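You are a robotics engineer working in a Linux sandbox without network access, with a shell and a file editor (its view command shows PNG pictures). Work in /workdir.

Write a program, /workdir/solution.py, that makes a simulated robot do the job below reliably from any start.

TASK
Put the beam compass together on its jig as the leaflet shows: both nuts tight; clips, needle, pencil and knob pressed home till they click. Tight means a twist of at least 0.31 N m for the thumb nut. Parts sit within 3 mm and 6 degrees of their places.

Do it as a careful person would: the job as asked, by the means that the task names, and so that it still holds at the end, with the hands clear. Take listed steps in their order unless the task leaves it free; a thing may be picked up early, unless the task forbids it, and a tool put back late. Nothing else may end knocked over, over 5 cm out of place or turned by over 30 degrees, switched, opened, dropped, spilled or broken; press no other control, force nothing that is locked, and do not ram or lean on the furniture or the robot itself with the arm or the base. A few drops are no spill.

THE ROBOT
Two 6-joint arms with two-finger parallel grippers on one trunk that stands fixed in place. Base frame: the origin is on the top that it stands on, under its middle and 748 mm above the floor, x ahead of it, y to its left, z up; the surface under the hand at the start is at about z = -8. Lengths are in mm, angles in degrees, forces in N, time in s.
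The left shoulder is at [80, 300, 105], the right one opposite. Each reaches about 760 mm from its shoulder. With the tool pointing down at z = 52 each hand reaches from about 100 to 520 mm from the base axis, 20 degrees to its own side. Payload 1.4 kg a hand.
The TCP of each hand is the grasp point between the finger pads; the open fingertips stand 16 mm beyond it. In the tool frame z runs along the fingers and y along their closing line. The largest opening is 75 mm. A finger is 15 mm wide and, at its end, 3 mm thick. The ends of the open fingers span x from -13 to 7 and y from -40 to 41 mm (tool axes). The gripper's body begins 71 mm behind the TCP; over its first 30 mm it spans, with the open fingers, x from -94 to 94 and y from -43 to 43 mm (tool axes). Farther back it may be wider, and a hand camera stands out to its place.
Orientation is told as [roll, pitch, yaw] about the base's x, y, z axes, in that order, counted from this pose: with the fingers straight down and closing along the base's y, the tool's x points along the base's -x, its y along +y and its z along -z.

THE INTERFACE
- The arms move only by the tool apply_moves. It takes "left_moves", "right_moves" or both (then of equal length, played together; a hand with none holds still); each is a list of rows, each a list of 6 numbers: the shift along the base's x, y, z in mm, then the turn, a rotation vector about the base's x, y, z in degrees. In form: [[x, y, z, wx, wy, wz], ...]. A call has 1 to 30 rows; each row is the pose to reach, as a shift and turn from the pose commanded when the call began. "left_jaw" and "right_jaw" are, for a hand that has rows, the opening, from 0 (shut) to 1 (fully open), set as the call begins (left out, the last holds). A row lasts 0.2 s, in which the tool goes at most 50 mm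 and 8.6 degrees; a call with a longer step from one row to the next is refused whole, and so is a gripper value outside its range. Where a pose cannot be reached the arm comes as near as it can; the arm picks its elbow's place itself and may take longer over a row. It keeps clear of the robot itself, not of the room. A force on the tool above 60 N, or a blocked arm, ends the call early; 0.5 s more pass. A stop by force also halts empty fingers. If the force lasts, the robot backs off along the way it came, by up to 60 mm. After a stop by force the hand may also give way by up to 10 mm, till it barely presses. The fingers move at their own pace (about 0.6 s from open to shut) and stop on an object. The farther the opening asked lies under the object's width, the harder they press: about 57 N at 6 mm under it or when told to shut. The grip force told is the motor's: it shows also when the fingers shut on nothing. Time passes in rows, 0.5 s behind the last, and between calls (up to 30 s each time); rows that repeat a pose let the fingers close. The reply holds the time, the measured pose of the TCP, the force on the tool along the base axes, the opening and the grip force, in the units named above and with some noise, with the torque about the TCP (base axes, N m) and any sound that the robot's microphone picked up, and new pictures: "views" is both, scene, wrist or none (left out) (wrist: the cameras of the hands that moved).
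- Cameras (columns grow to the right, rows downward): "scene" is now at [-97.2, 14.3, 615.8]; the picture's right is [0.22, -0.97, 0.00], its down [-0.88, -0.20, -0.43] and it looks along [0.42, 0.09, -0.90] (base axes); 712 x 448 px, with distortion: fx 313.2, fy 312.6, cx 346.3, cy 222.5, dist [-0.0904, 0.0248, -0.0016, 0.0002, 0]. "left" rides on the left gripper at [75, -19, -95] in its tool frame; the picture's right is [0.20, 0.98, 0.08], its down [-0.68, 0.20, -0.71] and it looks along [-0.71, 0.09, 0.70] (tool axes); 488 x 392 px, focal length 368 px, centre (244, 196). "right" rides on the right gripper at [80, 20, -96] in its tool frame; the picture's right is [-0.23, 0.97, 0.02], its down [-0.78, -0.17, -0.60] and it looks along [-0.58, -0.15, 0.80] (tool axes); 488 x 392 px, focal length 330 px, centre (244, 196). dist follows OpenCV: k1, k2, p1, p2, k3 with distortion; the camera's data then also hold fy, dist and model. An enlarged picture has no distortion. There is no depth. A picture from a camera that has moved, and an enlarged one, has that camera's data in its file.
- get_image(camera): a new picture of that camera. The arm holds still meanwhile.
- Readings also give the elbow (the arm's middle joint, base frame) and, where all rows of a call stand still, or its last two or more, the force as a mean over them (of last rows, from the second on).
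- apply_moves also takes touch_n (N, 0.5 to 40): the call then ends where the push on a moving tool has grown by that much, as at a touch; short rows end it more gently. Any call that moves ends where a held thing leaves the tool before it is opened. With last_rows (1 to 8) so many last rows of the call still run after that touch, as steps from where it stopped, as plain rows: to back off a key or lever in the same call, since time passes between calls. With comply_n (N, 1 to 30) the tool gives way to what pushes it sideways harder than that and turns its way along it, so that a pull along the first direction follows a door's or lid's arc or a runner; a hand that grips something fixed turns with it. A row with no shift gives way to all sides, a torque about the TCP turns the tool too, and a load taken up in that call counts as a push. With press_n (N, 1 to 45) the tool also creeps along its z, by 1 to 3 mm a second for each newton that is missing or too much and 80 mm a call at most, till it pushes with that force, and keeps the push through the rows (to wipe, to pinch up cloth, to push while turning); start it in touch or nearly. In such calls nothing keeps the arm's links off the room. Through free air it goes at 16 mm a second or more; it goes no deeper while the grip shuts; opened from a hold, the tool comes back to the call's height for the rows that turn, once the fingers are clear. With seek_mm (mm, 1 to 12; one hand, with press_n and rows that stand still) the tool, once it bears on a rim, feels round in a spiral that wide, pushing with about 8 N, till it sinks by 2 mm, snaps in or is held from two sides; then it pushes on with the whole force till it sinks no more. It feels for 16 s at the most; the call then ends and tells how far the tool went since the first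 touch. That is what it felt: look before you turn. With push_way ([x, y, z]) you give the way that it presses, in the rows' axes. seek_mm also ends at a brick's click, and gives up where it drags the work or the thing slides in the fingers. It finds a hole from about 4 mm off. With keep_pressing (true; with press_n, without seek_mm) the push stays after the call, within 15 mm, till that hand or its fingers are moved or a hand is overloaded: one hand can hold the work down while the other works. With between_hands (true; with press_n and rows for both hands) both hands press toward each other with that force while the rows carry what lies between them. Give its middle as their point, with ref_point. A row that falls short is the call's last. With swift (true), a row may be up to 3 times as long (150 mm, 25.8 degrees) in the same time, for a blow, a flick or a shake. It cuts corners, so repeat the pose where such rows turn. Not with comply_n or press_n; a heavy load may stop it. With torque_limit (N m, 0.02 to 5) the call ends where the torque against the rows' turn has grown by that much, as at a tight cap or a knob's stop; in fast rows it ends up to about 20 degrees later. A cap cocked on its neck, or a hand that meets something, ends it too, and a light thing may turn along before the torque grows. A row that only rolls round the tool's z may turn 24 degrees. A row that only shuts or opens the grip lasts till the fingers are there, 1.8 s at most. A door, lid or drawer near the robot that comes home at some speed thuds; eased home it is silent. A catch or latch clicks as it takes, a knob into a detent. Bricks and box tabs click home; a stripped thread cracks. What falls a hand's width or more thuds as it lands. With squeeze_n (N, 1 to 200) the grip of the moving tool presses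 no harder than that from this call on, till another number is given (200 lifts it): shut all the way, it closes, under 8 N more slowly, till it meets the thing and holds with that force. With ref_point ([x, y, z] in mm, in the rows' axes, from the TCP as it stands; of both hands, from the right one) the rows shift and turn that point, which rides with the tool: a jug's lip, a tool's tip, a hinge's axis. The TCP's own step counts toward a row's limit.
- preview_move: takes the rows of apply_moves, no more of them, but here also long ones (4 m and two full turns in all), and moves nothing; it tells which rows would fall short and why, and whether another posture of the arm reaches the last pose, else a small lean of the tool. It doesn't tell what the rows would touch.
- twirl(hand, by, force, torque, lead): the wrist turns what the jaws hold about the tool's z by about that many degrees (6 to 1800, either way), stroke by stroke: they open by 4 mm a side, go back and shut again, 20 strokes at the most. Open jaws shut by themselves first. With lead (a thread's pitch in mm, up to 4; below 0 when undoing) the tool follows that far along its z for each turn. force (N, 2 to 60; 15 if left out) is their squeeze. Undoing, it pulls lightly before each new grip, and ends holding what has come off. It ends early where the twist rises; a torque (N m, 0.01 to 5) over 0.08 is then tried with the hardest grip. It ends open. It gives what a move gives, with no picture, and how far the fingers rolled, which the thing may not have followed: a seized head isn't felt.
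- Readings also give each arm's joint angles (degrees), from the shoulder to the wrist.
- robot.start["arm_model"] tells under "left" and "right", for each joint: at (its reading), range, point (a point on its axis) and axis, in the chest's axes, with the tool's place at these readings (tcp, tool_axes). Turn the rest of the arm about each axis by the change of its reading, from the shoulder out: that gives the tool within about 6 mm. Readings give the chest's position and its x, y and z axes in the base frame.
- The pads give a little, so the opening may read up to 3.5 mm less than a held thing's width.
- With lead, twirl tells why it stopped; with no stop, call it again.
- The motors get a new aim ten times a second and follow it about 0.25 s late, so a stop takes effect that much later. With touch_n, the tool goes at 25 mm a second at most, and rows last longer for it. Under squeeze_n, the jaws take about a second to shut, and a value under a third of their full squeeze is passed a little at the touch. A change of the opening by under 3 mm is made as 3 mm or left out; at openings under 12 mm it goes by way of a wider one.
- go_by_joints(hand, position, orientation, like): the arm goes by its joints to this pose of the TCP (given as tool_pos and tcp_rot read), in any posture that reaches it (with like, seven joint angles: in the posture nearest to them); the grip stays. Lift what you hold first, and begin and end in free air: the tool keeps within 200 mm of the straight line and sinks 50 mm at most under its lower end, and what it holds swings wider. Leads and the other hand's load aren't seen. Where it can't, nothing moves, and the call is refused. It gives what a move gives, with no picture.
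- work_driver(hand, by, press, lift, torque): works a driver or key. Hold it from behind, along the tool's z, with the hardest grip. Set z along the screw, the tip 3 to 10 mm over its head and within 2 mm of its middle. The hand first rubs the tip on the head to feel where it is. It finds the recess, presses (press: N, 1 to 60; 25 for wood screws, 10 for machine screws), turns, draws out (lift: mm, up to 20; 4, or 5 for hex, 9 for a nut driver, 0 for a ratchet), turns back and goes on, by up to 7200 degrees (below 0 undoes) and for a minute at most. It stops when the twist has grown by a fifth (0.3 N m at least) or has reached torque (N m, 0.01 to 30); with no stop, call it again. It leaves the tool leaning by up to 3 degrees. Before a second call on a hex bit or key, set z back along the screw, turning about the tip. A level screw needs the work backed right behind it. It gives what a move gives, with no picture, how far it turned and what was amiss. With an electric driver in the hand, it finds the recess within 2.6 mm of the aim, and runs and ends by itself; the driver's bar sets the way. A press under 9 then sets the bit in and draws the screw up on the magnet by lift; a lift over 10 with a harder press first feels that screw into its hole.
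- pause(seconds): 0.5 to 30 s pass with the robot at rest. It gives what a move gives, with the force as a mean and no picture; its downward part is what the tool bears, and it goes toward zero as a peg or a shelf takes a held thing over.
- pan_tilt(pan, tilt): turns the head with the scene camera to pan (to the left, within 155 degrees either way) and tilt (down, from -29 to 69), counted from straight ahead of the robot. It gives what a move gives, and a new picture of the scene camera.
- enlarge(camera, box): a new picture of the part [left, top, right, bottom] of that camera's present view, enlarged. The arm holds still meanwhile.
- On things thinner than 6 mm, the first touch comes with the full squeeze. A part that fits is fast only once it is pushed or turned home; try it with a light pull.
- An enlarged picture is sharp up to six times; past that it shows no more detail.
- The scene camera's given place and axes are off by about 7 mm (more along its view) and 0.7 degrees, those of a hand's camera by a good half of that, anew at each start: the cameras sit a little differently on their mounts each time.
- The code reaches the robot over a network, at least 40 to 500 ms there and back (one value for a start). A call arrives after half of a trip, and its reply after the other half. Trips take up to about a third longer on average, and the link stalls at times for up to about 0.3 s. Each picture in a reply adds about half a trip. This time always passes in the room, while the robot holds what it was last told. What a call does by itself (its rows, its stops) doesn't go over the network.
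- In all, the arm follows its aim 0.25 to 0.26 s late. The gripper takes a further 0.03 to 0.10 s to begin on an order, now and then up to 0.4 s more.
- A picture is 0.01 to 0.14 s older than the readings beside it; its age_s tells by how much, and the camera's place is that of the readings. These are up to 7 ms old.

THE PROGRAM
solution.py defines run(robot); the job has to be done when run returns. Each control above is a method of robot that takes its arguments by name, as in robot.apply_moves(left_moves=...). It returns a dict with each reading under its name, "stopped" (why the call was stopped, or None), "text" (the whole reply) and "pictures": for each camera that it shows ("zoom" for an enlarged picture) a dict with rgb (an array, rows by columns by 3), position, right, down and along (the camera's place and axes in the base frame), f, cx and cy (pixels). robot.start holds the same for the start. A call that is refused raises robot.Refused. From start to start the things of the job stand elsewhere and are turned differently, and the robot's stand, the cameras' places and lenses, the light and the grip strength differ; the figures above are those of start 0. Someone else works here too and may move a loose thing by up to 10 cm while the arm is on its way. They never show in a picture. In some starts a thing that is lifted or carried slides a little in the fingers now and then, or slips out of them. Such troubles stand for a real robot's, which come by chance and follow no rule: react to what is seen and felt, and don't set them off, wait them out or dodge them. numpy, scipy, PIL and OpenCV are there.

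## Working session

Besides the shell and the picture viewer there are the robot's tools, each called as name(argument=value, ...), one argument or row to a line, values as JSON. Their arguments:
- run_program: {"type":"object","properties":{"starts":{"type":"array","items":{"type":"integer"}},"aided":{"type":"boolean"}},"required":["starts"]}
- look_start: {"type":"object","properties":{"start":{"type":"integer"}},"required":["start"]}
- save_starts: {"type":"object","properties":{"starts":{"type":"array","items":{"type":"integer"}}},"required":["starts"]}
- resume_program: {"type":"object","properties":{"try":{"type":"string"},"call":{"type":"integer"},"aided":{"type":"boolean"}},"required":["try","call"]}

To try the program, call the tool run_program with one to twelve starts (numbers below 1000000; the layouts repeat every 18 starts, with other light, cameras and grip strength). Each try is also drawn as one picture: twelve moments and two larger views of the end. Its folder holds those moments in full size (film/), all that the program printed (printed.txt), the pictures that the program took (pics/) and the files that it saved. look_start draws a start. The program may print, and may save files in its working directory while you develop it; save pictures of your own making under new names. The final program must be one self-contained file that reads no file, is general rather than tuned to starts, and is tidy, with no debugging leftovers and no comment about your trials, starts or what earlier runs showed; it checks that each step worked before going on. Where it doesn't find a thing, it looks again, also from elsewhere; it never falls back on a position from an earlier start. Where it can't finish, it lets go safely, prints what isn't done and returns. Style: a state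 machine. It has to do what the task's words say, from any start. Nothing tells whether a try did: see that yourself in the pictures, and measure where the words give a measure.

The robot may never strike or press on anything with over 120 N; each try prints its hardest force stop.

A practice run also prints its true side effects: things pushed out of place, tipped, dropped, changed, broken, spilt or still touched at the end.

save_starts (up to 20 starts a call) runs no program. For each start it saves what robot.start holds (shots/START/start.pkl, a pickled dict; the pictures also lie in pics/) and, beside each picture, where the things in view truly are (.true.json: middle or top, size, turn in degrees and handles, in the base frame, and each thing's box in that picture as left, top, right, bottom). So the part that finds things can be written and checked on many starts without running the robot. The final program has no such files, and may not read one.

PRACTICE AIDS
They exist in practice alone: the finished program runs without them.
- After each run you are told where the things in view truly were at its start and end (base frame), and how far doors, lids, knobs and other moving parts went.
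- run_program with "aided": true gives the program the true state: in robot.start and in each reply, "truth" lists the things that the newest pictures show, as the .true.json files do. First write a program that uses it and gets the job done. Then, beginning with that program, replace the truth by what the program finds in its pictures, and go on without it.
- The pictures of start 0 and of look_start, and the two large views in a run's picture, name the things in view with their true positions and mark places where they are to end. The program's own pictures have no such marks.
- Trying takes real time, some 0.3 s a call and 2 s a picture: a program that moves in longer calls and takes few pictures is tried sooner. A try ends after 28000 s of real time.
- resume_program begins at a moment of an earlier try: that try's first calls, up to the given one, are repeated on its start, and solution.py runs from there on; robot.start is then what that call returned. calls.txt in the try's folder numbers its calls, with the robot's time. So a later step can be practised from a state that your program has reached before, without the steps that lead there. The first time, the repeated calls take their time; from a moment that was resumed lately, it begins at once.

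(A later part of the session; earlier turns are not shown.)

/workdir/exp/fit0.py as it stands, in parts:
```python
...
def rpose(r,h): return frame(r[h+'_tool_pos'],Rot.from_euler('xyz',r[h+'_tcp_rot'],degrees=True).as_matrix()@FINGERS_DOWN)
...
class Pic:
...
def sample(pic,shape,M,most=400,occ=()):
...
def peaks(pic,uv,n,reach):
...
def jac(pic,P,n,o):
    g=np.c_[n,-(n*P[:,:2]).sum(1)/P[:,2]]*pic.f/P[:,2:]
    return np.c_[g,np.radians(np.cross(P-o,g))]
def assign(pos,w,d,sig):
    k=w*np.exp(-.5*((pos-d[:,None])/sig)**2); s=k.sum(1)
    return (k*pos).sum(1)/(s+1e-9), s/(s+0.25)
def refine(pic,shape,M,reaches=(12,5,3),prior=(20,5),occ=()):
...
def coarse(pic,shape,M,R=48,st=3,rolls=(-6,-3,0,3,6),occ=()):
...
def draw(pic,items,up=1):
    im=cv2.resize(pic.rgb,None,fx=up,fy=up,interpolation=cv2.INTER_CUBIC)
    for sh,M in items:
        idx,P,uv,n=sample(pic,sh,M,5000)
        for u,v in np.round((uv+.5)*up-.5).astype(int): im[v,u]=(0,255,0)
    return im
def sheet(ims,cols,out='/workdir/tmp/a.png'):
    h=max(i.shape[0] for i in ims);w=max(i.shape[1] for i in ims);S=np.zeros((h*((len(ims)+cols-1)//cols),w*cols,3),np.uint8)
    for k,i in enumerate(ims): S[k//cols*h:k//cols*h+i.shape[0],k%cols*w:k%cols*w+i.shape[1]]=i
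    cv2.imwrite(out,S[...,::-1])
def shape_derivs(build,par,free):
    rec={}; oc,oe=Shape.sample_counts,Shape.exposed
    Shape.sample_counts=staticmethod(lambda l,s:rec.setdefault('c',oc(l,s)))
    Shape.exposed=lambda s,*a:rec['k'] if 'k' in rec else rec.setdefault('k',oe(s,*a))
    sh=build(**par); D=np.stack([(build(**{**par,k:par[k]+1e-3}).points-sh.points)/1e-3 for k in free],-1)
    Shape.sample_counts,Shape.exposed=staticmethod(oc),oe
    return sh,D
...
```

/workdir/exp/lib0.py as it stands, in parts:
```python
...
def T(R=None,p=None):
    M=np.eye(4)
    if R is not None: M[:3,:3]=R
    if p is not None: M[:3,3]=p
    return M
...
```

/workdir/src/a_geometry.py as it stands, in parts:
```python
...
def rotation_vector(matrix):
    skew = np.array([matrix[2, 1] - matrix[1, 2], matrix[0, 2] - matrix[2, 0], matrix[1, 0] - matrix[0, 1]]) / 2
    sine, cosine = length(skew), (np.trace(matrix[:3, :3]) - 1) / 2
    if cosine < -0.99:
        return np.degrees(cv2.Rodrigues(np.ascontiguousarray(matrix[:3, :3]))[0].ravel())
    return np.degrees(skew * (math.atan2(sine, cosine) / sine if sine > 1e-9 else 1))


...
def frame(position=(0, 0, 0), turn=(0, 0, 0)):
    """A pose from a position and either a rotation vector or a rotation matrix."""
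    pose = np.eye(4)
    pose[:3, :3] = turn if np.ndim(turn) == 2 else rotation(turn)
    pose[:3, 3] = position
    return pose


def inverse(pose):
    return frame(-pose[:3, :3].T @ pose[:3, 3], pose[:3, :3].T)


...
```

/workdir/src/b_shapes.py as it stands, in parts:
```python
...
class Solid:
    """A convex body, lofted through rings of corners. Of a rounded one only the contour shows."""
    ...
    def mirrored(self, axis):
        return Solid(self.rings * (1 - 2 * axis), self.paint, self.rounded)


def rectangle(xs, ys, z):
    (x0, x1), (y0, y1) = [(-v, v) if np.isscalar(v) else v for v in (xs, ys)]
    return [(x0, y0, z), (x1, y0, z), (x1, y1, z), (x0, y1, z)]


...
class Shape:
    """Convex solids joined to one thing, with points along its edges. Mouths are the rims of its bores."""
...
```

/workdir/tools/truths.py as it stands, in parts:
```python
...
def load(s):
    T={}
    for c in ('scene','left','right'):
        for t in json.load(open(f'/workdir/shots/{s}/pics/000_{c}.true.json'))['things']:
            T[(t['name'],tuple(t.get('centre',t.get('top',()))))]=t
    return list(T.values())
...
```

```bash
cd /workdir && cat exp/p0.py exp/p1.py exp/e3.py && cat exp/k2.py && cat tools/*.py
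```

```text
exec(open('/workdir/exp/fit0.py').read())
L=pickle.load(open('/workdir/runs/007_start6/log.pkl','rb')); PV={};PT={}
for n,k,r in L:
    if n=='mark': cur=PV.setdefault(k['name'],[]); PT[k['name']]=k; continue
    if 'left_tool_pos' in r: last=r
    if n=='enlarge': p=Pic(r['pictures']['zoom']); p.cam=k['camera']; p.r=last; cur.append(p)
exec(open('/workdir/exp/p0.py').read())
def segment(r,g,z):
    a=np.linspace(np.arcsin(g/r),np.pi-np.arcsin(g/r),9); return np.c_[r*np.cos(a),r*np.sin(a),np.full(9,z)]
def head(b,bz,r,g,cz,cr,cg,top,ax,az,ry,rr,rz,mr):
    pr=Solid([segment(r,g,bz),segment(r,g,cz),segment(cr,cg,top)],'b')
    return Shape([box(b,b,(0,bz),'b'),pr,pr.mirrored(Y),box(ax,(ry+5,-b),(az,bz),'b'),turned([(rr,rz),(rr,bz)],'b',(0,ry))],[(circle(mr,bz,(0,ry)),Z)],.8)
def pad(x,y,z,ix,iy):
    e=box((ix,x),y,(0,z),'b'); return Shape([box(ix,iy,(0,z),'b'),e,e.mirrored(X)],spacing=.5)
def nut(R,r,h): return Shape([turned([(R,0),(R,h)],'k',sides=32)],[(circle(r,h,sides=32),Z),(circle(r,0,sides=32),-Z)],.5)
def clip(x,y,g,lz,h,c,bv):
    l=Solid([rectangle(x,(g+c,y),0),rectangle(x,(g,y),c),rectangle(x,(g,y),lz)],'r')
    return Shape([box(x-bv,y-bv,(lz,h),'r'),l,l.mirrored(Y)],spacing=.5)
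def knob(r,z1,r2,R,z2,z3,r3,z4,h,m): return Shape([turned([(r,0),(r,z1)],'b'),Solid(turned([(r2,z1),(R,z2),(R,z3),(r3,z4),(.5,h)],'b').rings,'b',True)],[(circle(m,0),-Z)],.5)
def beam(L,t,h,n0,n1,nz):
    e=box((n1,L),t,(nz,h),'s'); return Shape([box(L,t,(0,nz),'s'),box(n0,t,(nz,h),'s'),e,e.mirrored(X)],spacing=.8)
spec={'needle head':(head,dict(b=12,bz=22,r=9,g=3.3,cz=52,cr=7.5,cg=3.3,top=55,ax=5,az=10,ry=-30,rr=9,rz=3.5,mr=3.7),['b','top'],[np.eye(3)]),
'pressure pad':(pad,dict(x=16,y=7,z=8,ix=10,iy=2.9),['x','z'],[np.eye(3)]),
'thumb nut':(nut,dict(R=16,r=9.3,h=14),['R','h'],[np.eye(3)]),
'end clip':(clip,dict(x=7,y=8,g=3.3,lz=10,h=20,c=1,bv=.2),['y','h'],[rotation([0,0,a])@rotation([0,90,0]) for a in range(0,360,90)]),
'wooden knob':(knob,dict(r=9,z1=13,r2=9.01,R=12,z2=16,z3=24,r3=9,z4=28,h=29.5,m=4.7),['R','h'],[rotation([0,0,a])@rotation([0,90,0]) for a in range(0,360,90)]),
'compass beam':(beam,dict(L=130,t=3,h=16,n0=105,n1=120,nz=11),['L','h','t'],[np.eye(3)])}
ims=[]
for name in sys.argv[1:]:
    build,par,fixed,Rs=spec[name]; sh=build(**par); t=PT[name]; views=[]
    for p in PV[name]:
        c=[]
        for R in Rs:
            W=frame(t['centre'],rotation([0,0,t['yaw']])@R)@frame(-sh.middle*1.05); M=inverse(p.pose)@W; M[:3,3]/=1.05
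            c+=[refine(p,sh,m,(20,12,8),(8,3)) for m in coarse(p,sh,M,120,5,(-3,0,3))[:2]]
        M,s,H=max(c,key=lambda t:t[1]); views.append([p,M,()])
    print(name); sh=bundle(build,par,[k for k in par if k not in fixed],views,(16,12,10,8,8,6,6,6,6,4,4,4,4,4,4,3,3))
    ims+=[draw(v[0],[(sh,v[1])]) for v in views[1:5:2]]
sheet([cv2.resize(cv2.dilate(i,np.ones((2,2))),None,fx=.75,fy=.75,interpolation=cv2.INTER_AREA) for i in ims],4)
def run(robot):
    R=Rec(robot); rng=np.random.default_rng(1)
    R.cmd={h:pose(R.r,h) for h in('left','right')}
    X={h:np.linalg.inv(pose(R.r,h))@campose(R.r['pictures'][h]) for h in R.cmd}
    sc=R.call('pan_tilt',pan=0,tilt=52)['pictures']['scene']
    truth=robot.start['truth']
    for h,sg in (('left',1),('right',-1)): jmove(R,h,P([330,sg*300,230],[0,-30,0]))
    for h,names in (('left',['needle head','pressure pad','thumb nut']),('right',['compass beam','end clip','wooden knob','compass needle','holder pencil'])):
        for name in names:
            t=[t for t in truth if t['name']==name][-1]; c0=np.array(t['centre']); rad=max(t['size'])/2+12
            if name=='compass beam': c0=c0+[105,0,0]; rad=45
            R.log.append(('mark',t,None)); zoom(R,'scene',sc,c0,rad)
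            G=[];dirs=[]
            for it in range(4000):
                M=P([0,0,0],[rng.uniform(-70,70),rng.uniform(-60,50),rng.uniform(-150,150)])
                if M[2,2]>-.4: continue
                C=M@X[h]; d=C[:3,:3]@np.array([0.12 if h=='left' else -0.05,-.27,1]); d/=np.linalg.norm(d)
                M[:3,3]=c0-d*rng.uniform(170,260+2*rad)-C[:3,3]; C=M@X[h]
                near=np.hypot(M[0,3]-170,M[1,3]+195)<170
                if M[2,3]<(175 if near else 125) or C[2,3]<(180 if near else 130) or M[0,3]>460 or M[0,3]<60 or abs(M[1,3])>480 or d[2]>-.3: continue
                q=ik(h,M)
                if q is None or q[1]<-40 or abs(q[0])>90: continue
                if all(d@e<np.cos(np.radians(32)) for e in dirs): G.append(M);dirs.append(d)
                if len(G)==5: break
            while G:
                q=ik(h,R.cmd[h]); G.sort(key=lambda M:np.linalg.norm(ik(h,M)-q)); M=G.pop(0)
                r=jmove(R,h,M,views='wrist'); zoom(R,h,r['pictures'][h],c0,rad)
        jmove(R,h,P([330,300 if h=='left' else -300,230],[0,-30,0]))
    R.log.append(('mark',{'name':'gripper'},None))
    jmove(R,'right',P([300,-110,240],[0,-50,90]))
    for rpy,jaw in (([0,-35,0],1),([0,-35,0],0),([0,-45,-50],0.4),([-70,0,0],1),([-60,-30,-60],.5),([0,-70,-80],1)):
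        G=P([300,40,235],rpy)
        if ik('left',G) is None: print('no',rpy); continue
        jmove(R,'left',G,left_jaw=jaw); R.call('pause',seconds=1)
        p=R.call('get_image',camera='right')['pictures']['right']; M=pose(R.r,'left')
        zoom(R,'right',p,M[:3,3]-25*M[:3,2]-15*M[:3,0],75)
        p=R.call('get_image',camera='left')['pictures']['left']; zoom(R,'left',p,M[:3,3],40)
    R.save()
src=open('/workdir/exp/k1.py').read().split("if __name__")[0]; exec(src)
for st in res:
  for h in HANDS:
    V=[v for v in res[st] if v[4]==h]
    Xs=[inverse(rpose(v[5],h))@v[0].pose for v in V]; X0=Xs[0]; d=np.mean([step_between(X0,x) for x in Xs],0); X0=moved(X0,d[:3],d[3:])
    Q=np.array([joints_for(h,v[0].pose@inverse(X0))[0] for v in V]); W=V[0][7]
    S=np.tanh(np.diff(Q,axis=0)/.5); V=V[1:];Q=Q[1:]
    G=np.array([grav(h,q) for q in Q]); Ls=[np.linalg.cholesky(np.linalg.inv(np.linalg.inv(v[6])*.3+np.diag([.1]*3+[.02]*3)**2)).T for v in V]
    def err(x,mode,raw=False):
        E=[]
        for i,(v,q,g,s,L) in enumerate(zip(V,Q,G,S,Ls)):
            M=v[1].copy(); M[:3,3]*=1.05+x[28]
            B=frame(ARM_FOOT[h]*[1,1,0]); tp=B@frame(x[29:32],x[32:35])@inverse(B)@tool_pose(h,q+x[:6]+x[16:22]*g+(mode>0)*x[22:28]*s)
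            if raw:
                C=moved(W,x[12:15],[0,0,x[15]])@inverse(M)@inverse(X0@frame(x[6:9],x[9:12]))
                E.append(np.r_[step_between(tp,C),joints_for(h,C)[0]-joints_for(h,tp)[0]]); continue
            E.append(L@step_between(M,inverse(tp@X0@frame(x[6:9],x[9:12]))@moved(W,x[12:15],[0,0,x[15]])))
        return np.array(E)
    pr=np.r_[[3]*6,[5]*3,[.5]*3,[.4]*4,[.1,.1,.1,.5,.5,.5],[1]*6,.002,3,3,3,1,1,.01]
    for mode in (1,):
        s=least_squares(lambda x:np.r_[(err(x,mode)).ravel()/2,x/pr],np.zeros(35),loss='soft_l1',x_scale=pr)
        E=err(s.x,mode,True)
        print(st,h,'res',1.48*np.median(abs(E),0),'\n    dq',s.x[:6],'cam',s.x[6:12],'k',s.x[17:21],'dir',s.x[22:28],round(s.x[28],4),'base',s.x[29:34])
print(np.sqrt(np.diag(np.linalg.inv(V[3][6]))))
import sys
from PIL import Image, ImageDraw
import os
def mont(files,out,cols=2,scale=1.0,label=True):
    ims=[Image.open(f).convert('RGB') for f in files]
    ims=[i.resize((int(i.width*scale),int(i.height*scale)),Image.LANCZOS) for i in ims]
    w=max(i.width for i in ims);h=max(i.height for i in ims)
    rows=(len(ims)+cols-1)//cols
    M=Image.new('RGB',(w*cols,h*rows))
    d=ImageDraw.Draw(M)
    for k,i in enumerate(ims):
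        M.paste(i,((k%cols)*w,(k//cols)*h))
        if label: d.text(((k%cols)*w+2,(k//cols)*h+2),'/'.join(files[k].split('/')[-3:]).replace('/pics',''),fill=(255,255,0))
    M.save(out)
if __name__=='__main__':
    mont(sys.argv[4:],sys.argv[1],int(sys.argv[2]),float(sys.argv[3]))
import json,sys
def load(s):
    T={}
    for c in ('scene','left','right'):
        for t in json.load(open(f'/workdir/shots/{s}/pics/000_{c}.true.json'))['things']:
            T[(t['name'],tuple(t.get('centre',t.get('top',()))))]=t
    return list(T.values())
def fmt(t): return f"{[int(v) for v in t['centre']]} y{int(t['yaw'])} t{t['tilt']}"
if __name__=='__main__':
  for n in ['compass jig','needle head','pencil head','compass beam','pressure pad','thumb nut','end clip','compass needle','holder pencil','wooden knob','head board','beam board']:
    print(n)
    for s in sys.argv[1:]:
        print('  ',s,' | '.join(fmt(t)+f" L{int(max(t['size']))}" for t in load(s) if t['name']==n))
```

View /workdir/start0/pics/000_scene.png

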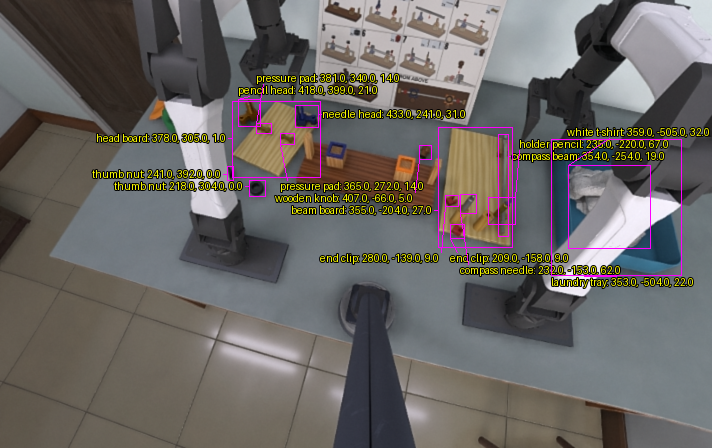

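```bash
cd /workdir && python tools/truths.py $(seq 0 17) | cut -c1-110; python -c "
import json
print(json.dumps(json.load(open('shots/0/pics/000_scene.true.json'))))" | cut -c1-3500
```

```text
compass jig
   0 
   1 
   2 
   3 
   4 
   5 
   6 [293, 56, 39] y-101 t0 L315
   7 [323, -125, 37] y-77 t0 L284
   8 
   9 [344, 324, 37] y-102 t0 L282
   10 
   11 
   12 
   13 [332, 64, 37] y-105 t0 L296
   14 
   15 
   16 [308, -133, 35] y-82 t0 L287
   17 [313, -56, 34] y-94 t0 L292
needle head
   0 [433, 241, 31] y9 t0 L58
   1 [521, 470, 30] y-32 t0 L56
   2 [406, 161, 26] y63 t0 L55
   3 [461, 83, 19] y-40 t0 L53
   4 [384, 251, 28] y-109 t0 L53
   5 [381, 98, 17] y63 t0 L53
   6 [438, 146, 22] y-17 t0 L58
   7 [402, 92, 21] y-32 t0 L52
   8 [390, 140, 25] y-4 t0 L58
   9 [479, 407, 21] y-134 t0 L52
   10 [366, 181, 16] y109 t0 L51
   11 [405, 287, 37] y-81 t0 L58
   12 [303, 306, 31] y-148 t0 L51
   13 [272, 295, 20] y-138 t0 L54
   14 [344, 161, 22] y137 t0 L51
   15 [402, 337, 37] y-64 t0 L58
   16 [179, 42, 28] y143 t0 L53
   17 [465, 199, 27] y-175 t0 L54
pencil head
   0 [418, 399, 21] y-126 t0 L58
   1 [531, 407, 30] y70 t0 L56
   2 [336, 346, 35] y-176 t0 L55
   3 [439, 293, 29] y129 t0 L53
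   4 [375, 362, 22] y38 t8 L53
   5 [382, 242, 26] y178 t0 L53
   6 [500, 343, 24] y51 t19 L58
   7 [331, 249, 30] y162 t0 L52
   8 [376, 296, 34] y99 t0 L58
   9 [511, 609, 30] y129 t0 L52
   10 [336, 416, 25] y-133 t0 L51
   11 [362, 369, 37] y-135 t0 L58
   12 [263, 405, 31] y-67 t0 L51
   13 [448, 390, 29] y161 t0 L54
   14 [356, 350, 31] y72 t0 L51
   15 [225, 249, 37] y-106 t0 L58
   16 [354, 141, 28] y51 t0 L53
   17 [302, 302, 18] y178 t0 L54
compass beam
   0 [354, -254, 19] y179 t0 L273
   1 [319, -102, 19] y173 t0 L263
   2 [323, -289, 24] y4 t0 L258
   3 [322, -164, 1] y-7 t99 L251
   4 [397, -273, 16] y-175 t0 L250
   5 [318, -308, 15] y-179 t0 L250
   6 [293, -270, 19] y-1 t0 L273
   7 [447, -411, 19] y7 t0 L246
   8 [401, -313, 22] y-164 t0 L273
   9 [313, 2, 19] y169 t0 L245
   10 [293, -145, 6] y6 t0 L242
   11 [292, -288, 26] y171 t0 L275
   12 [162, -87, 4] y-84 t0 L243
   13 [299, -262, 18] y168 t0 L257
   14 [264, -263, 20] y1 t0 L242
   15 [325, -314, 25] y177 t0 L275
   16 [402, -431, 16] y-169 t0 L249
   17 [409, -285, 8] y-95 t0 L253
pressure pad
   0 [381, 340, 14] y-104 t0 L34 | [365, 272, 14] y-104 t0 L34
   1 [452, 521, 15] y-115 t0 L32 | [422, 457, 15] y-115 t0 L32
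   2 [241, 317, 19] y-87 t0 L32 | [245, 242, 19] y-87 t0 L32
   3 [367, 302, 14] y-95 t0 L31 | [360, 227, 14] y-95 t0 L31
   4 [326, 314, 13] y-97 t0 L31 | [317, 239, 13] y-97 t0 L31
   5 [311, 290, 11] y-101 t0 L31 | [296, 211, 11] y-101 t0 L31
   6 [366, 350, 15] y66 t0 L34 | [357, 277, 15] y-100 t0 L34
   7 [270, 178, 15] y-64 t0 L30 | [302, 110, 15] y-64 t0 L30
   8 [267, 327, 17] y-82 t0 L34 | [278, 255, 17] y-82 t0 L34
   9 [409, 629, 16] y-103 t0 L30 | [393, 559, 16] y-103 t0 L30
   10 [254, 369, 11] y-81 t0 L30 | [266, 290, 11] y88 t0 L30
   11 [324, 338, 20] y-88 t0 L34 | [326, 262, 20] y-88 t0 L34
   12 [223, 319, 16] y-88 t0 L30
   13 [408, 360, 14] y-94 t0 L32 | [403, 284, 14] y-94 t0 L32
   14 [258, 320, 17] y-77 t0 L30 | [276, 242, 17] y-77 t0 L30
   15 [306, 319, 20] y-87 t0 L34 | [310, 237, 20] y-87 t0 L34
   16 [254, 155, 15] y-78 t0 L31 | [270, 81, 15] y-78 t0 L31
   17 [357, 244, 13] y-86 t0 L31 | [362, 170, 13] y-86 t0 L31
thumb nut
   0 [241, 392, 0] y-175 t0 L34 | [218, 304, 0] y68 t0 L34
   1 [377, 569, 10] y13 t0 L32 | [516, 326, 1] y-92 t0 L32
   2 [188, 335, 14] y152 t0 L32 | [290, 226, 14] y-145 t0 L32
   3 [312, 348, 7] y-162 t35 L31 | [427, 235, 9] y1 t0 L31
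   4 [232, 307, 8] y-66 t0 L31 | [267, 236, 8] y115 t0 L31
   5 [282, 318, 6] y155 t0 L31 | [376, 163, 6] y-86 t0 L31
   6 [292, 382, 10] y-119 t0 L34 | [274, 271, 10] y43 t0 L34
   7 [230, 123, 11] y1 t0 L30 | [341, 108, 11] y62 t0 L30
   8 [194, 339, 12] y-81 t0 L34 | [180, 118, 4] y36 t0 L34
   9 [325, 631, 11] y23 t0 L30 | [335, 520, 2] y-40 t0 L30
   10 [208, 344, 6] y125 t0 L30 | [327, 272, 6] y81 t0 L30
   11 [249, 319, 15] y144 t0 L34 | [401, 106, 7] y110 t0 L34
   12 [357, 418, 3] y-115 t0 L30 | [158, 327, 12] y177 t0 L30
   13 [330, 409, 6] y160 t27 L32 | [474, 159, 0] y108 t0 L32
   14 [161, 281, 12] y173 t0 L30 | [239, 213, 12] y-113 t0 L30
   15 [264, 318, 15] y160 t0 L34 | [418, 143, 6] y-129 t0 L34
   16 [227, 204, -1] y51 t0 L31 | [412, -20, -1] y62 t0 L31
   17 [437, 276, 8] y19 t0 L31 | [295, 182, 8] y-44 t0 L31
end clip
   0 [209, -158, 9] y161 t90 L21 | [280, -139, 9] y130 t90 L21
   1 [400, 49, 1] y-57 t90 L20 | [256, -8, 10] y-44 t90 L20
   2 [394, -75, 6] y95 t90 L20 | [366, -201, 15] y179 t90 L20
   3 [393, -231, 8] y-156 t90 L19 | [198, -269, -1] y166 t90 L19
   4 [403, -214, 8] y-130 t90 L19 | [418, -116, -1] y45 t90 L19
   5 [303, -171, -2] y-100 t90 L19 | [164, -259, -2] y66 t90 L19
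   6 [306, -166, 10] y81 t90 L21 | [380, -89, 0] y-93 t90 L21
   7 [362, -316, 10] y-129 t90 L19 | [457, -251, 2] y172 t90 L19
   8 [444, -269, 13] y77 t90 L21 | [235, -138, 4] y166 t90 L21
   9 [323, 38, 10] y132 t90 L19 | [396, 47, 10] y36 t90 L19
   10 [277, -245, 5] y104 t90 L19 | [230, -199, -3] y84 t90 L19
   11 [365, -136, 7] y-21 t90 L21 | [172, -122, 10] y83 t180 L21
   12 [359, -37, 3] y-108 t90 L19 | [391, -153, 12] y-167 t90 L19
   13 [276, -188, 9] y-13 t90 L20 | [415, -126, 0] y-88 t90 L20
   14 [142, -195, 12] y1 t90 L19 | [319, -163, 12] y136 t90 L19
   15 [261, -282, 16] y-177 t90 L21 | [362, -283, 16] y-7 t90 L21
   16 [455, -243, -1] y164 t90 L19 | [450, -331, 8] y54 t90 L19
   17 [300, -327, 7] y154 t90 L19 | [302, -277, 7] y107 t90 L19
compass needle
   0 [232, -153, 62] y-91 t0 L114
   1 [213, 8, 61] y-97 t0 L110
   2 [200, -203, 65] y-86 t0 L108
   3 [246, -219, 57] y10 t0 L105
   4 [277, -192, 56] y-85 t0 L105
   5 [189, -213, 52] y79 t4 L105
   6 [171, -169, 63] y-91 t0 L114
   7 [326, -322, 58] y62 t2 L103
   8 [254, -254, 66] y-74 t0 L115
   9 [236, 115, 58] y-154 t3 L103
   10 [266, -186, 49] y72 t1 L101
   11 [184, -171, 70] y-99 t0 L115
   12 [212, -201, 59] y130 t4 L102
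   13 [204, -147, 59] y144 t0 L108
   14 [150, -209, 58] y111 t3 L101
   15 [205, -210, 69] y-93 t0 L115
   16 [274, -364, 56] y-79 t0 L104
   17 [251, -280, 56] y-86 t0 L106
holder pencil
   0 [235, -220, 67] y-2 t2 L125
   1 [206, -42, 66] y-97 t0 L120
   2 [204, -253, 70] y-86 t0 L118
   3 [251, -267, 62] y-83 t0 L115
   4 [281, -239, 61] y-85 t0 L115
   5 [215, -278, 59] y94 t2 L114
   6 [170, -221, 68] y-91 t0 L125
   7 [331, -383, 63] y-83 t0 L113
   8 [269, -304, 71] y-74 t0 L125
   9 [213, 65, 63] y43 t0 L112
   10 [279, -216, 57] y-100 t1 L111
   11 [176, -223, 75] y-99 t0 L126
   12 [215, -142, 64] y-163 t0 L111
   13 [194, -196, 64] y-102 t0 L118
   14 [153, -177, 63] y50 t0 L111
   15 [203, -262, 75] y-166 t0 L126
   16 
   17 [254, -329, 61] y-86 t0 L116
wooden knob
   0 [407, -66, 5] y167 t79 L31
   1 [305, 61, 6] y168 t90 L30
   2 [172, -155, 10] y160 t79 L29
   3 [426, -120, 4] y-23 t79 L29
   4 [457, -90, 3] y17 t79 L28
   5 [354, -204, 11] y128 t90 L28
   6 [366, -235, 15] y37 t90 L31
   7 [373, -280, 7] y161 t90 L28
   8 [415, -64, 8] y3 t79 L31
   9 [412, 205, 7] y-157 t90 L28
   10 [395, -37, 1] y36 t79 L27
   11 [314, -178, 22] y21 t90 L31
   12 [377, -107, 16] y170 t90 L28
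   13 [183, -75, 4] y-152 t79 L29
   14 [134, -110, 8] y-24 t90 L27
   15 [284, -225, 21] y-119 t90 L31
   16 [419, -389, 13] y86 t90 L28
   17 [197, -296, 3] y-157 t90 L29
head board
   0 [378, 305, 1] y-104 t0 L202
   1 [443, 487, 2] y-115 t0 L226
   2 [249, 280, 7] y-87 t0 L209
   3 [369, 264, 1] y-95 t0 L205
   4 [327, 276, 1] y-97 t0 L224
   5 [310, 249, -1] y-101 t0 L219
   6 [370, 316, 2] y-100 t0 L199
   7 [292, 147, 3] y-64 t0 L225
   8 [278, 292, 5] y-82 t0 L219
   9 [407, 592, 4] y-103 t0 L204
   10 [265, 330, -1] y-81 t0 L207
   11 [331, 300, 8] y-88 t0 L209
   12 [228, 355, 5] y-88 t0 L204
   13 [411, 322, 2] y-94 t0 L199
   14 [273, 282, 5] y-77 t0 L226
   15 [314, 278, 7] y-87 t0 L208
   16 [268, 119, 2] y-78 t0 L226
   17 [365, 207, 0] y-86 t0 L208
beam board
   0 [355, -204, 27] y-91 t0 L299
   1 [325, -54, 27] y-97 t0 L288
   2 [320, -242, 31] y-86 t0 L283
   3 [364, -250, 24] y-83 t0 L276
   4 [394, -227, 24] y-85 t0 L274
   5 [317, -262, 22] y-89 t0 L274
   6 [294, -219, 27] y-91 t0 L299
   7 [442, -366, 26] y-83 t0 L269
   8 [386, -265, 30] y-74 t0 L300
   9 
   10 [375, -203, 20] y-84 t0 L265
   11 [300, -238, 34] y-99 t0 L301
   12 [330, -170, 27] y-82 t0 L267
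   13 [309, -215, 25] y-102 t0 L282
   14 [263, -219, 27] y-89 t0 L265
   15 [327, -264, 33] y-93 t0 L301
   16 [393, -386, 24] y-79 t0 L273
   17 [369, -317, 23] y-86 t0 L277
{"time_s": 0.0, "things": [{"name": "needle head", "centre": [433.0, 241.0, 31.0], "size": [25.0, 54.0, 58.0], "yaw": 9.0, "tilt": 0, "foot_top_z": [2.0, 59.0], "box": [295, 105, 318, 127]}, {"name": "pencil head", "centre": [418.0, 399.0, 21.0], "size": [25.0, 54.0, 58.0], "yaw": -126.0, "tilt": 0, "foot_top_z": [-8.0, 50.0], "box": [238, 99, 260, 126]}, {"name": "compass beam", "centre": [354.0, -254.0, 19.0], "size": [273.0, 6.0, 17.0], "yaw": 179.0, "tilt": 0, "foot_top_z": [10.0, 27.0], "box": [498, 134, 508, 236]}, {"name": "pressure pad", "centre": [381.0, 340.0, 14.0], "size": [34.0, 15.0, 8.0], "yaw": -104.0, "tilt": 0, "foot_top_z": [10.0, 18.0], "box": [256, 123, 271, 133]}, {"name": "pressure pad", "centre": [365.0, 272.0, 14.0], "size": [34.0, 15.0, 8.0], "yaw": -104.0, "tilt": 0, "foot_top_z": [10.0, 18.0], "box": [280, 133, 294, 144]}, {"name": "thumb nut", "centre": [241.0, 392.0, 0.0], "size": [34.0, 34.0, 15.0], "yaw": -175.0, "tilt": 0, "foot_top_z": [-8.0, 7.0], "box": [227, 166, 233, 180]}, {"name": "end clip", "centre": [209.0, -158.0, 9.0], "size": [15.0, 17.0, 21.0], "yaw": 161.0, "tilt": 90, "foot_top_z": [2.0, 17.0], "box": [450, 224, 464, 238]}, {"name": "thumb nut", "centre": [218.0, 304.0, 0.0], "size": [34.0, 34.0, 15.0], "yaw": 68.0, "tilt": 0, "foot_top_z": [-8.0, 7.0], "box": [249, 180, 265, 196]}, {"name": "end clip", "centre": [280.0, -139.0, 9.0], "size": [15.0, 17.0, 21.0], "yaw": 130.0, "tilt": 90, "foot_top_z": [2.0, 17.0], "box": [445, 195, 458, 206]}, {"name": "compass needle", "centre": [232.0, -153.0, 62.0], "size": [13.0, 13.0, 114.0], "yaw": -91.0, "tilt":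 0, "foot_top_z": [5.0, 119.0], "box": [460, 194, 476, 213]}, {"name": "holder pencil", "centre": [235.0, -220.0, 67.0], "size": [13.0, 13.0, 125.0], "yaw": -2.0, "tilt": 2, "foot_top_z": [5.0, 130.0], "box": [488, 197, 515, 224]}, {"name": "wooden knob", "centre": [407.0, -66.0, 5.0], "size": [25.0, 25.0, 31.0], "yaw": 167.0, "tilt": 79, "foot_top_z": [-11.0, 20.0], "box": [419, 145, 431, 159]}, {"name": "head board", "centre": [378.0, 305.0, 1.0], "size": [139.0, 202.0, 18.0], "yaw": -104.0, "tilt": 0, "foot_top_z": [-8.0, 10.0], "box": [232, 101, 320, 177]}, {"name": "beam board", "centre": [355.0, -204.0, 27.0], "size": [157.0, 299.0, 68.0], "yaw": -91.0, "tilt": 0, "foot_top_z": [-8.0, 61.0], "box": [438, 127, 512, 247]}, {"name": "white t-shirt", "centre": [359.0, -505.0, 32.0], "corners": [[252.0, -499.0, 1.0], [316.0, -601.0, 8.0], [456.0, -475.0, 3.0], [390.0, -410.0, 35.0]], "top_z": 120.0, "own_corners": [[360.0, -443.0, -2.0], [363.0, -506.0, -2.0], [264.0, -542.0, -2.0], [438.0, -458.0, -2.0]], "lies_open": 0.19, "neck": [354.0, -595.0, 0.0], "box": [568, 165, 650, 248]}, {"name": "laundry tray", "centre": [353.0, -504.0, 22.0], "size": [234.0, 292.0, 59.0], "yaw": -91.0, "tilt": 0, "foot_top_z": [-8.0, 52.0], "box": [551, 139, 681, 275]}]}
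```

```bash
cd /workdir && export OMP_NUM_THREADS=1 && cat > exp/t.py <<'E'
exec(open('/workdir/exp/p0.py').read())
ims=[cv2.resize(p.rgb,(488,392)) for n in ('compass needle','holder pencil') for p in PV[n][1:5]]
sheet(ims,4)
ims=[p.rgb for p in PV['gripper']]
sheet(ims,4,'/workdir/tmp/b.png')
for p in PV['gripper']: print(p.cam,p.f,p.r['left_opening'])
E
python exp/t.py
```

```text
right 730.2 75.0
left 612.6 75.0
right 730.2 0.0
left 611.0 0.0
right 739.2 30.0
left 612.6 30.0
right 796.1 75.0
left 612.6 75.0
right 774.8 75.0
left 613.5 75.0
```

View /workdir/tmp/a.png

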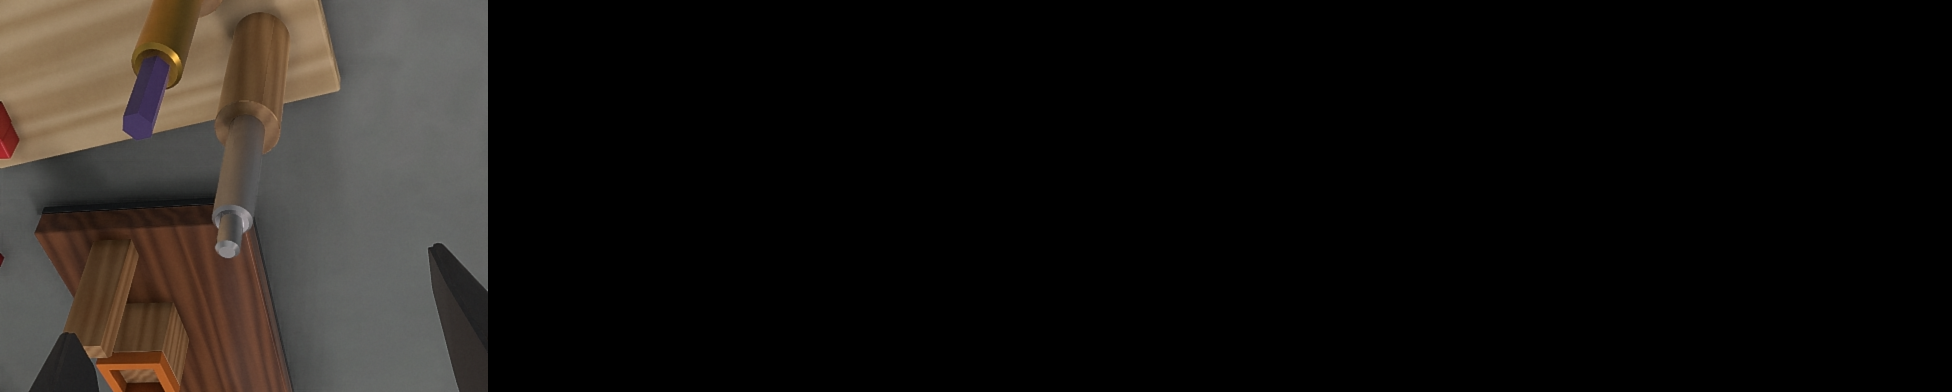

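View /workdir/tmp/b.png

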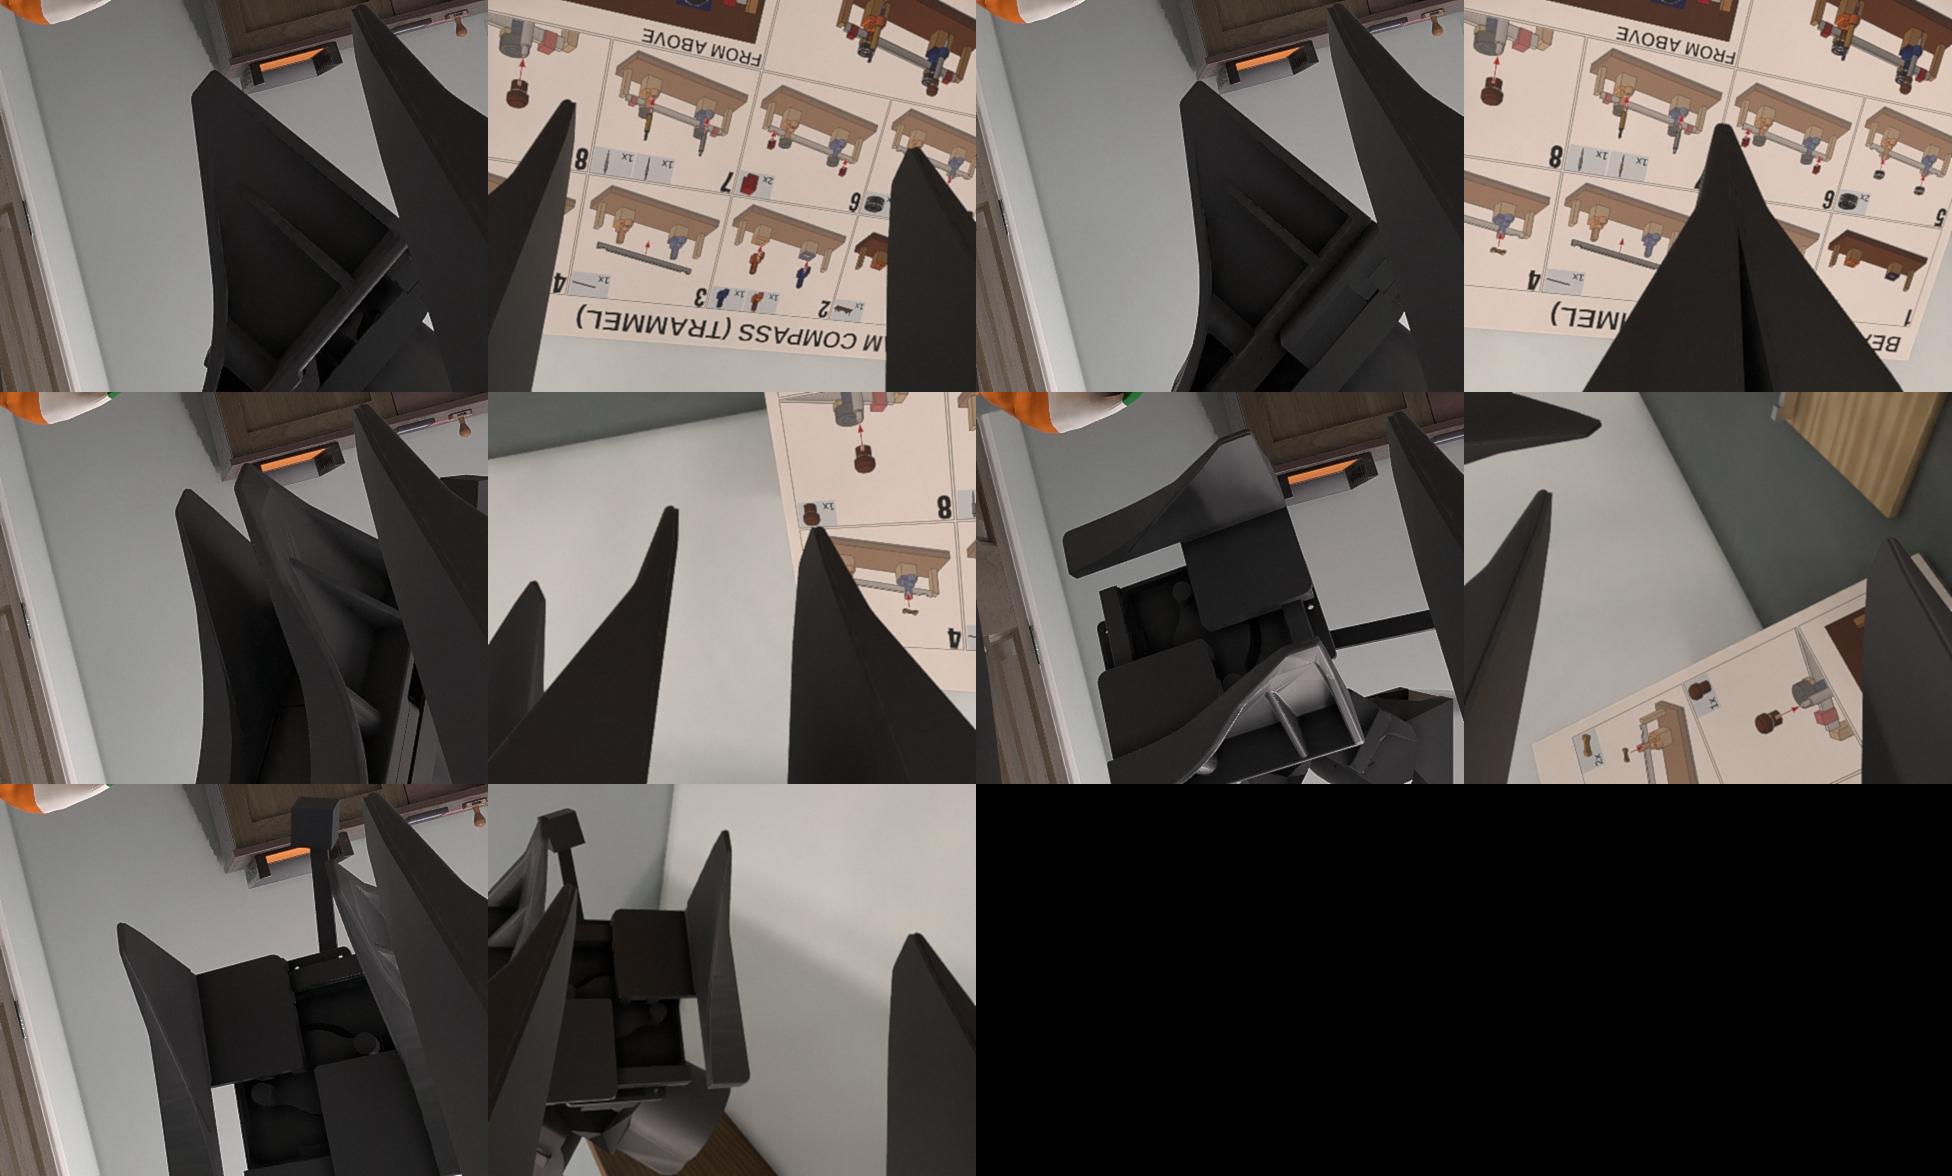

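```bash
cd /workdir && export OMP_NUM_THREADS=1 && cat > exp/g1.py <<'E'
exec(open('/workdir/exp/p0.py').read())
def ring(z0,x0,i0,t0,z1,x1,i1,t1): return [(x0,i0,z0),(x1,i1,z1),(x1,t1,z1),(x0,t0,z0)]
def finger(o,a0,a1,at,bz,b0,b1,bt,kz,k0,k1,kt,ku,cz,c0,c1,ct,cu,d0,d1,di,dt,du):
    K=ring(kz,k0,0,ku,kz,k1,0,kt)
    S=[Solid(np.array([K,ring(bz,b0,0,bt,bz,b1,0,bt),ring(16,a0,0,at,16,a1,0,at)])+[0,o/2,0],'k',True),
       Solid(np.array([ring(-50,d0,di,du,-50,d1,di,dt),ring(cz,c0,0,cu,cz,c1,0,ct),K])+[0,o/2,0],'k',True)]
    return Shape(S+[s.mirrored(Y) for s in S],spacing=.7)
FP=dict(a0=-1,a1=4,at=2,bz=13,b0=-4,b1=6.3,bt=3.2,kz=-5,k0=-16,k1=7,kt=6.5,ku=6.5,cz=-22,c0=-29,c1=7,ct=13,cu=12,d0=-54,d1=7,di=3,dt=24,du=22)
if __name__=='__main__':
    ims=[]
    for p in PV['gripper']:
        M=inverse(p.pose)@rpose(p.r,'left'); sh=finger(p.r['left_opening'],**FP)
        ims.append(cv2.dilate(draw(p,[(sh,M)]),np.ones((2,2))))
    sheet(ims[:8],4)
E
python exp/g1.py
```

```text
(no output)
```

View /workdir/tmp/a.png

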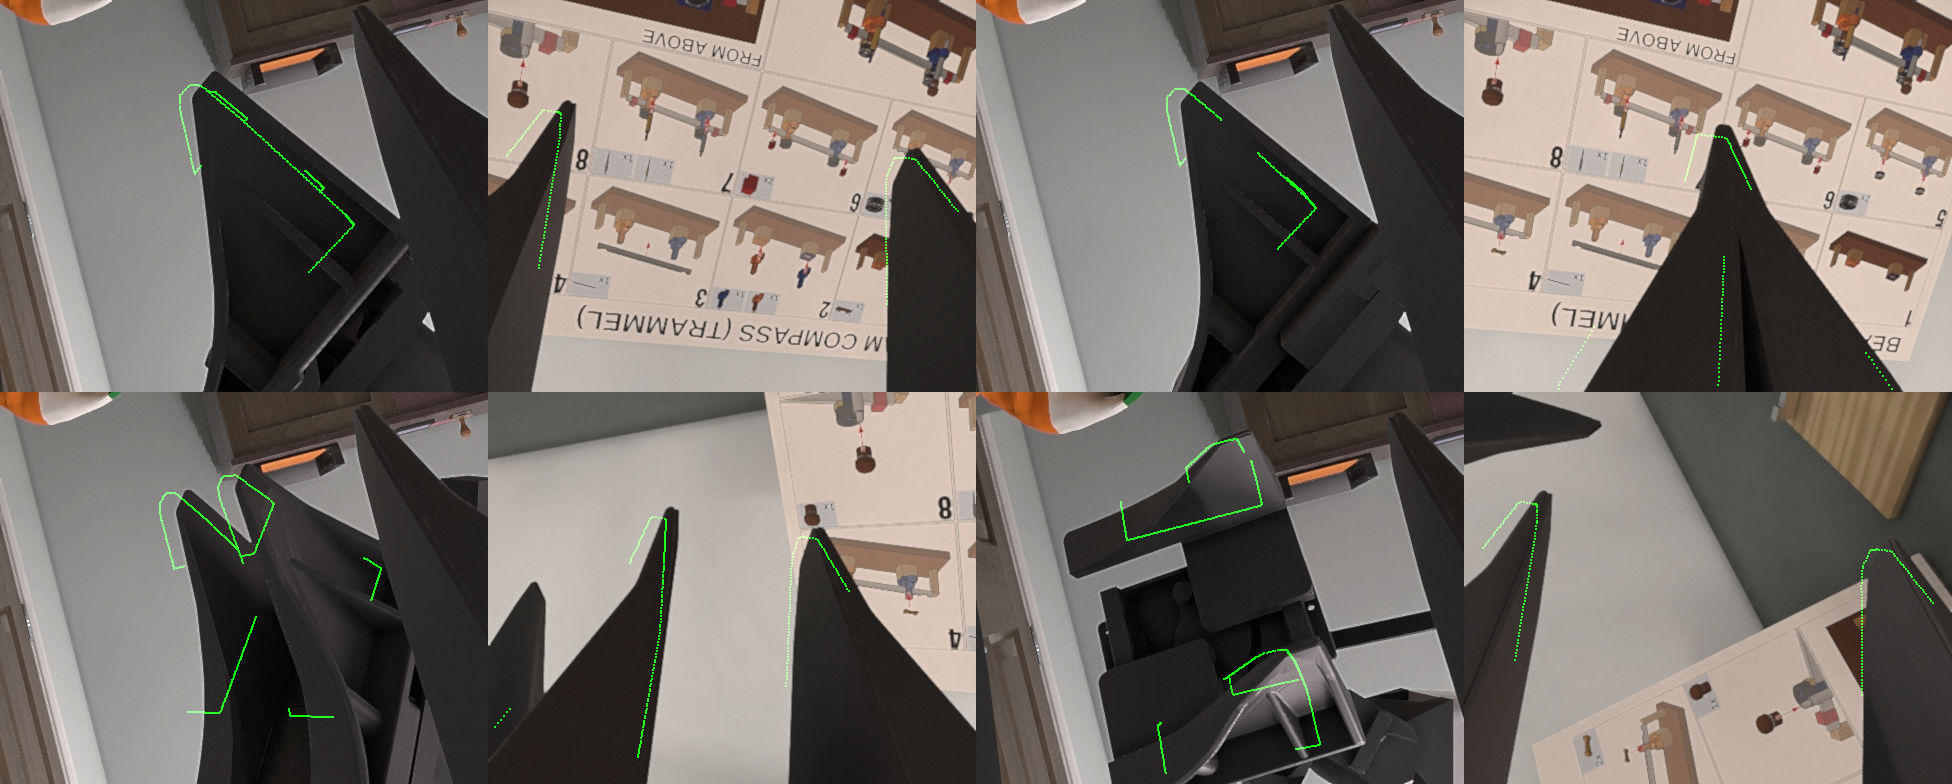

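```bash
cd /workdir && export OMP_NUM_THREADS=1 && cat > exp/g1.py <<'E'
exec(open('/workdir/exp/p0.py').read())
def finger(o,**p):
    R=[rectangle((p[k+'0'],p[k+'1']),(o/2+p[k+'i'],o/2+p[k+'t']),p[k+'z']) for k in 'abkcde']
    S=[Solid([b,a],'k',True) for a,b in zip(R,R[1:])]
    return Shape(S+[s.mirrored(Y) for s in S],spacing=.7)
FP={}
for k,v in zip('abkcde',[(16,-1,3,0,1.2),(13,-4,5.3,0,2.4),(-5,-16,6,0,5.5),(-22,-29,7,0,13),(-40,-45,7,2,19),(-60,-68,7,5,25)]):
    FP.update(zip([k+s for s in 'z01it'],map(float,v)))
if __name__=='__main__':
    G=PV['gripper']; groups=[]  # [T(cam<-tool), T0, own, [(pic,opening)]]
    own=[(p,p.r['left_opening']) for p in G[1::2]]; p=G[1]; M=inverse(p.pose)@rpose(p.r,'left'); groups.append([M,M,True,own[:4]])
    sh75=finger(75,**FP)
    for p in G[0::2]:
        M=inverse(p.pose)@rpose(p.r,'left'); groups.append([M,M,False,[(p,p.r['left_opening'])]])
        p.occ=[(sh75,inverse(p.pose)@rpose(p.r,'right'))]
    import glob
    for f in sorted(glob.glob('shots/*/start.pkl')):
        r=pickle.load(open(f,'rb'))
        for h in HANDS:
            p=Pic(r['pictures'][h]); M=inverse(p.pose)@rpose(r,h); groups.append([M,M,True,[(p,r[h+'_opening'])]])
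    for g in groups:
        p,o=g[3][0]; sh=finger(o,**FP) if o!=75 else sh75; occ=getattr(p,'occ',())
        g[0]=refine(p,sh,coarse(p,sh,g[0],30 if p.f>500 else 14,2,(0,),occ)[0],(8,5),(4,.4 if g[2] else 2),occ)[0]
    free=[k for k in FP if k not in('az','ai','bi','ki','ci','dz','ez')]; par=dict(FP); m=len(free)
    for reach in (14,12,10,8,8,6,6,5,4,4,3,3,3,3):
        SD={o:shape_derivs(lambda **k:finger(o,**k),par,free) for o in {round(o) for g in groups for p,o in g[3]}}; dat=[]
        for gi,g in enumerate(groups):
            for p,o in g[3]:
                sh,D=SD[round(o)]; idx,P,uv,n=sample(p,sh,g[0],900,getattr(p,'occ',())); pos,w=peaks(p,uv,n,reach); J=jac(p,P,n,np.zeros(3))
                dat.append((gi,pos,w,np.c_[np.einsum('ni,nik->nk',J[:,:3]@g[0][:3,:3],D[idx]),J],(1 if gi<6 else .15)*np.where(sh.points[idx,2]<-30,.15,1)))
        x=np.zeros(m+6*len(groups)); pr=np.r_[np.full(m,1/.7**2),np.concatenate([1/np.array([2.5,2.5,5,.3,.3,.3] if g[2] else [20,20,20,3,3,3])**2 for g in groups])]
        def err(g): E=g[0]@inverse(g[1]); return np.r_[E[:3,3],rotation_vector(E)]
        x0=np.r_[np.zeros(m),np.concatenate([-err(g) for g in groups])]
        for sig in np.geomspace(reach/2,max(.8,reach/6),5):
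            H=np.diag(pr); b=pr*x0
            for gi,pos,w,A,wt in dat:
                ii=np.r_[:m,m+6*gi:m+6*gi+6]; y,W=assign(pos,w,A@x[ii],sig); W=W*wt
                H[np.ix_(ii,ii)]+=(A.T*W)@A/sig**2/4; b[ii]+=(A.T*W)@y/sig**2/4
            x=np.linalg.solve(H,b)
        for k,d in zip(free,x): par[k]+=d
        for i,g in enumerate(groups): d=x[m+6*i:m+6*i+6]; g[0]=frame(d[:3],d[3:])@g[0]
    for k in 'abkcde': print([round(par[k+s],2) for s in 'z01it'])
    E=np.array([err(g) for g in groups if g[2]]); print('cam err mean',E.mean(0),'sd',E.std(0),'max',abs(E).max(0)); print(E[1::2].mean(0),E[2::2].mean(0))
    pickle.dump(par,open('tmp/finger.pkl','wb'))
    ims=[cv2.dilate(draw(p,[(finger(o,**par),g[0])]),np.ones((2,2))) for g in groups[:6] for p,o in g[3]]
    sheet(ims[:3]+ims[4:],4)
E
time python exp/g1.py
```

```text
[16.0, np.float64(0.72), np.float64(3.26), 0.0, np.float64(-0.41)]
[np.float64(14.34), np.float64(-5.34), np.float64(6.26), 0.0, np.float64(2.65)]
[np.float64(-6.87), np.float64(-23.42), np.float64(6.51), 0.0, np.float64(6.33)]
[np.float64(-5.38), np.float64(-21.84), np.float64(6.57), 0.0, np.float64(4.61)]
[-40.0, np.float64(-52.76), np.float64(7.17), np.float64(2.37), np.float64(17.87)]
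[-60.0, np.float64(-69.46), np.float64(6.67), np.float64(2.46), np.float64(27.12)]
cam err mean [ 0.35 -0.01 -0.38 -0.    0.01  0.01] sd [2.52 2.37 4.48 0.08 0.1  0.14] max [ 5.79  5.39 10.95  0.2   0.28  0.32]
[-0.03  0.33  0.65 -0.   -0.01  0.04] [ 0.68 -0.31 -1.49 -0.01  0.02 -0.01]
real	0m11.979s
user	0m11.372s
sys	0m0.435s
```

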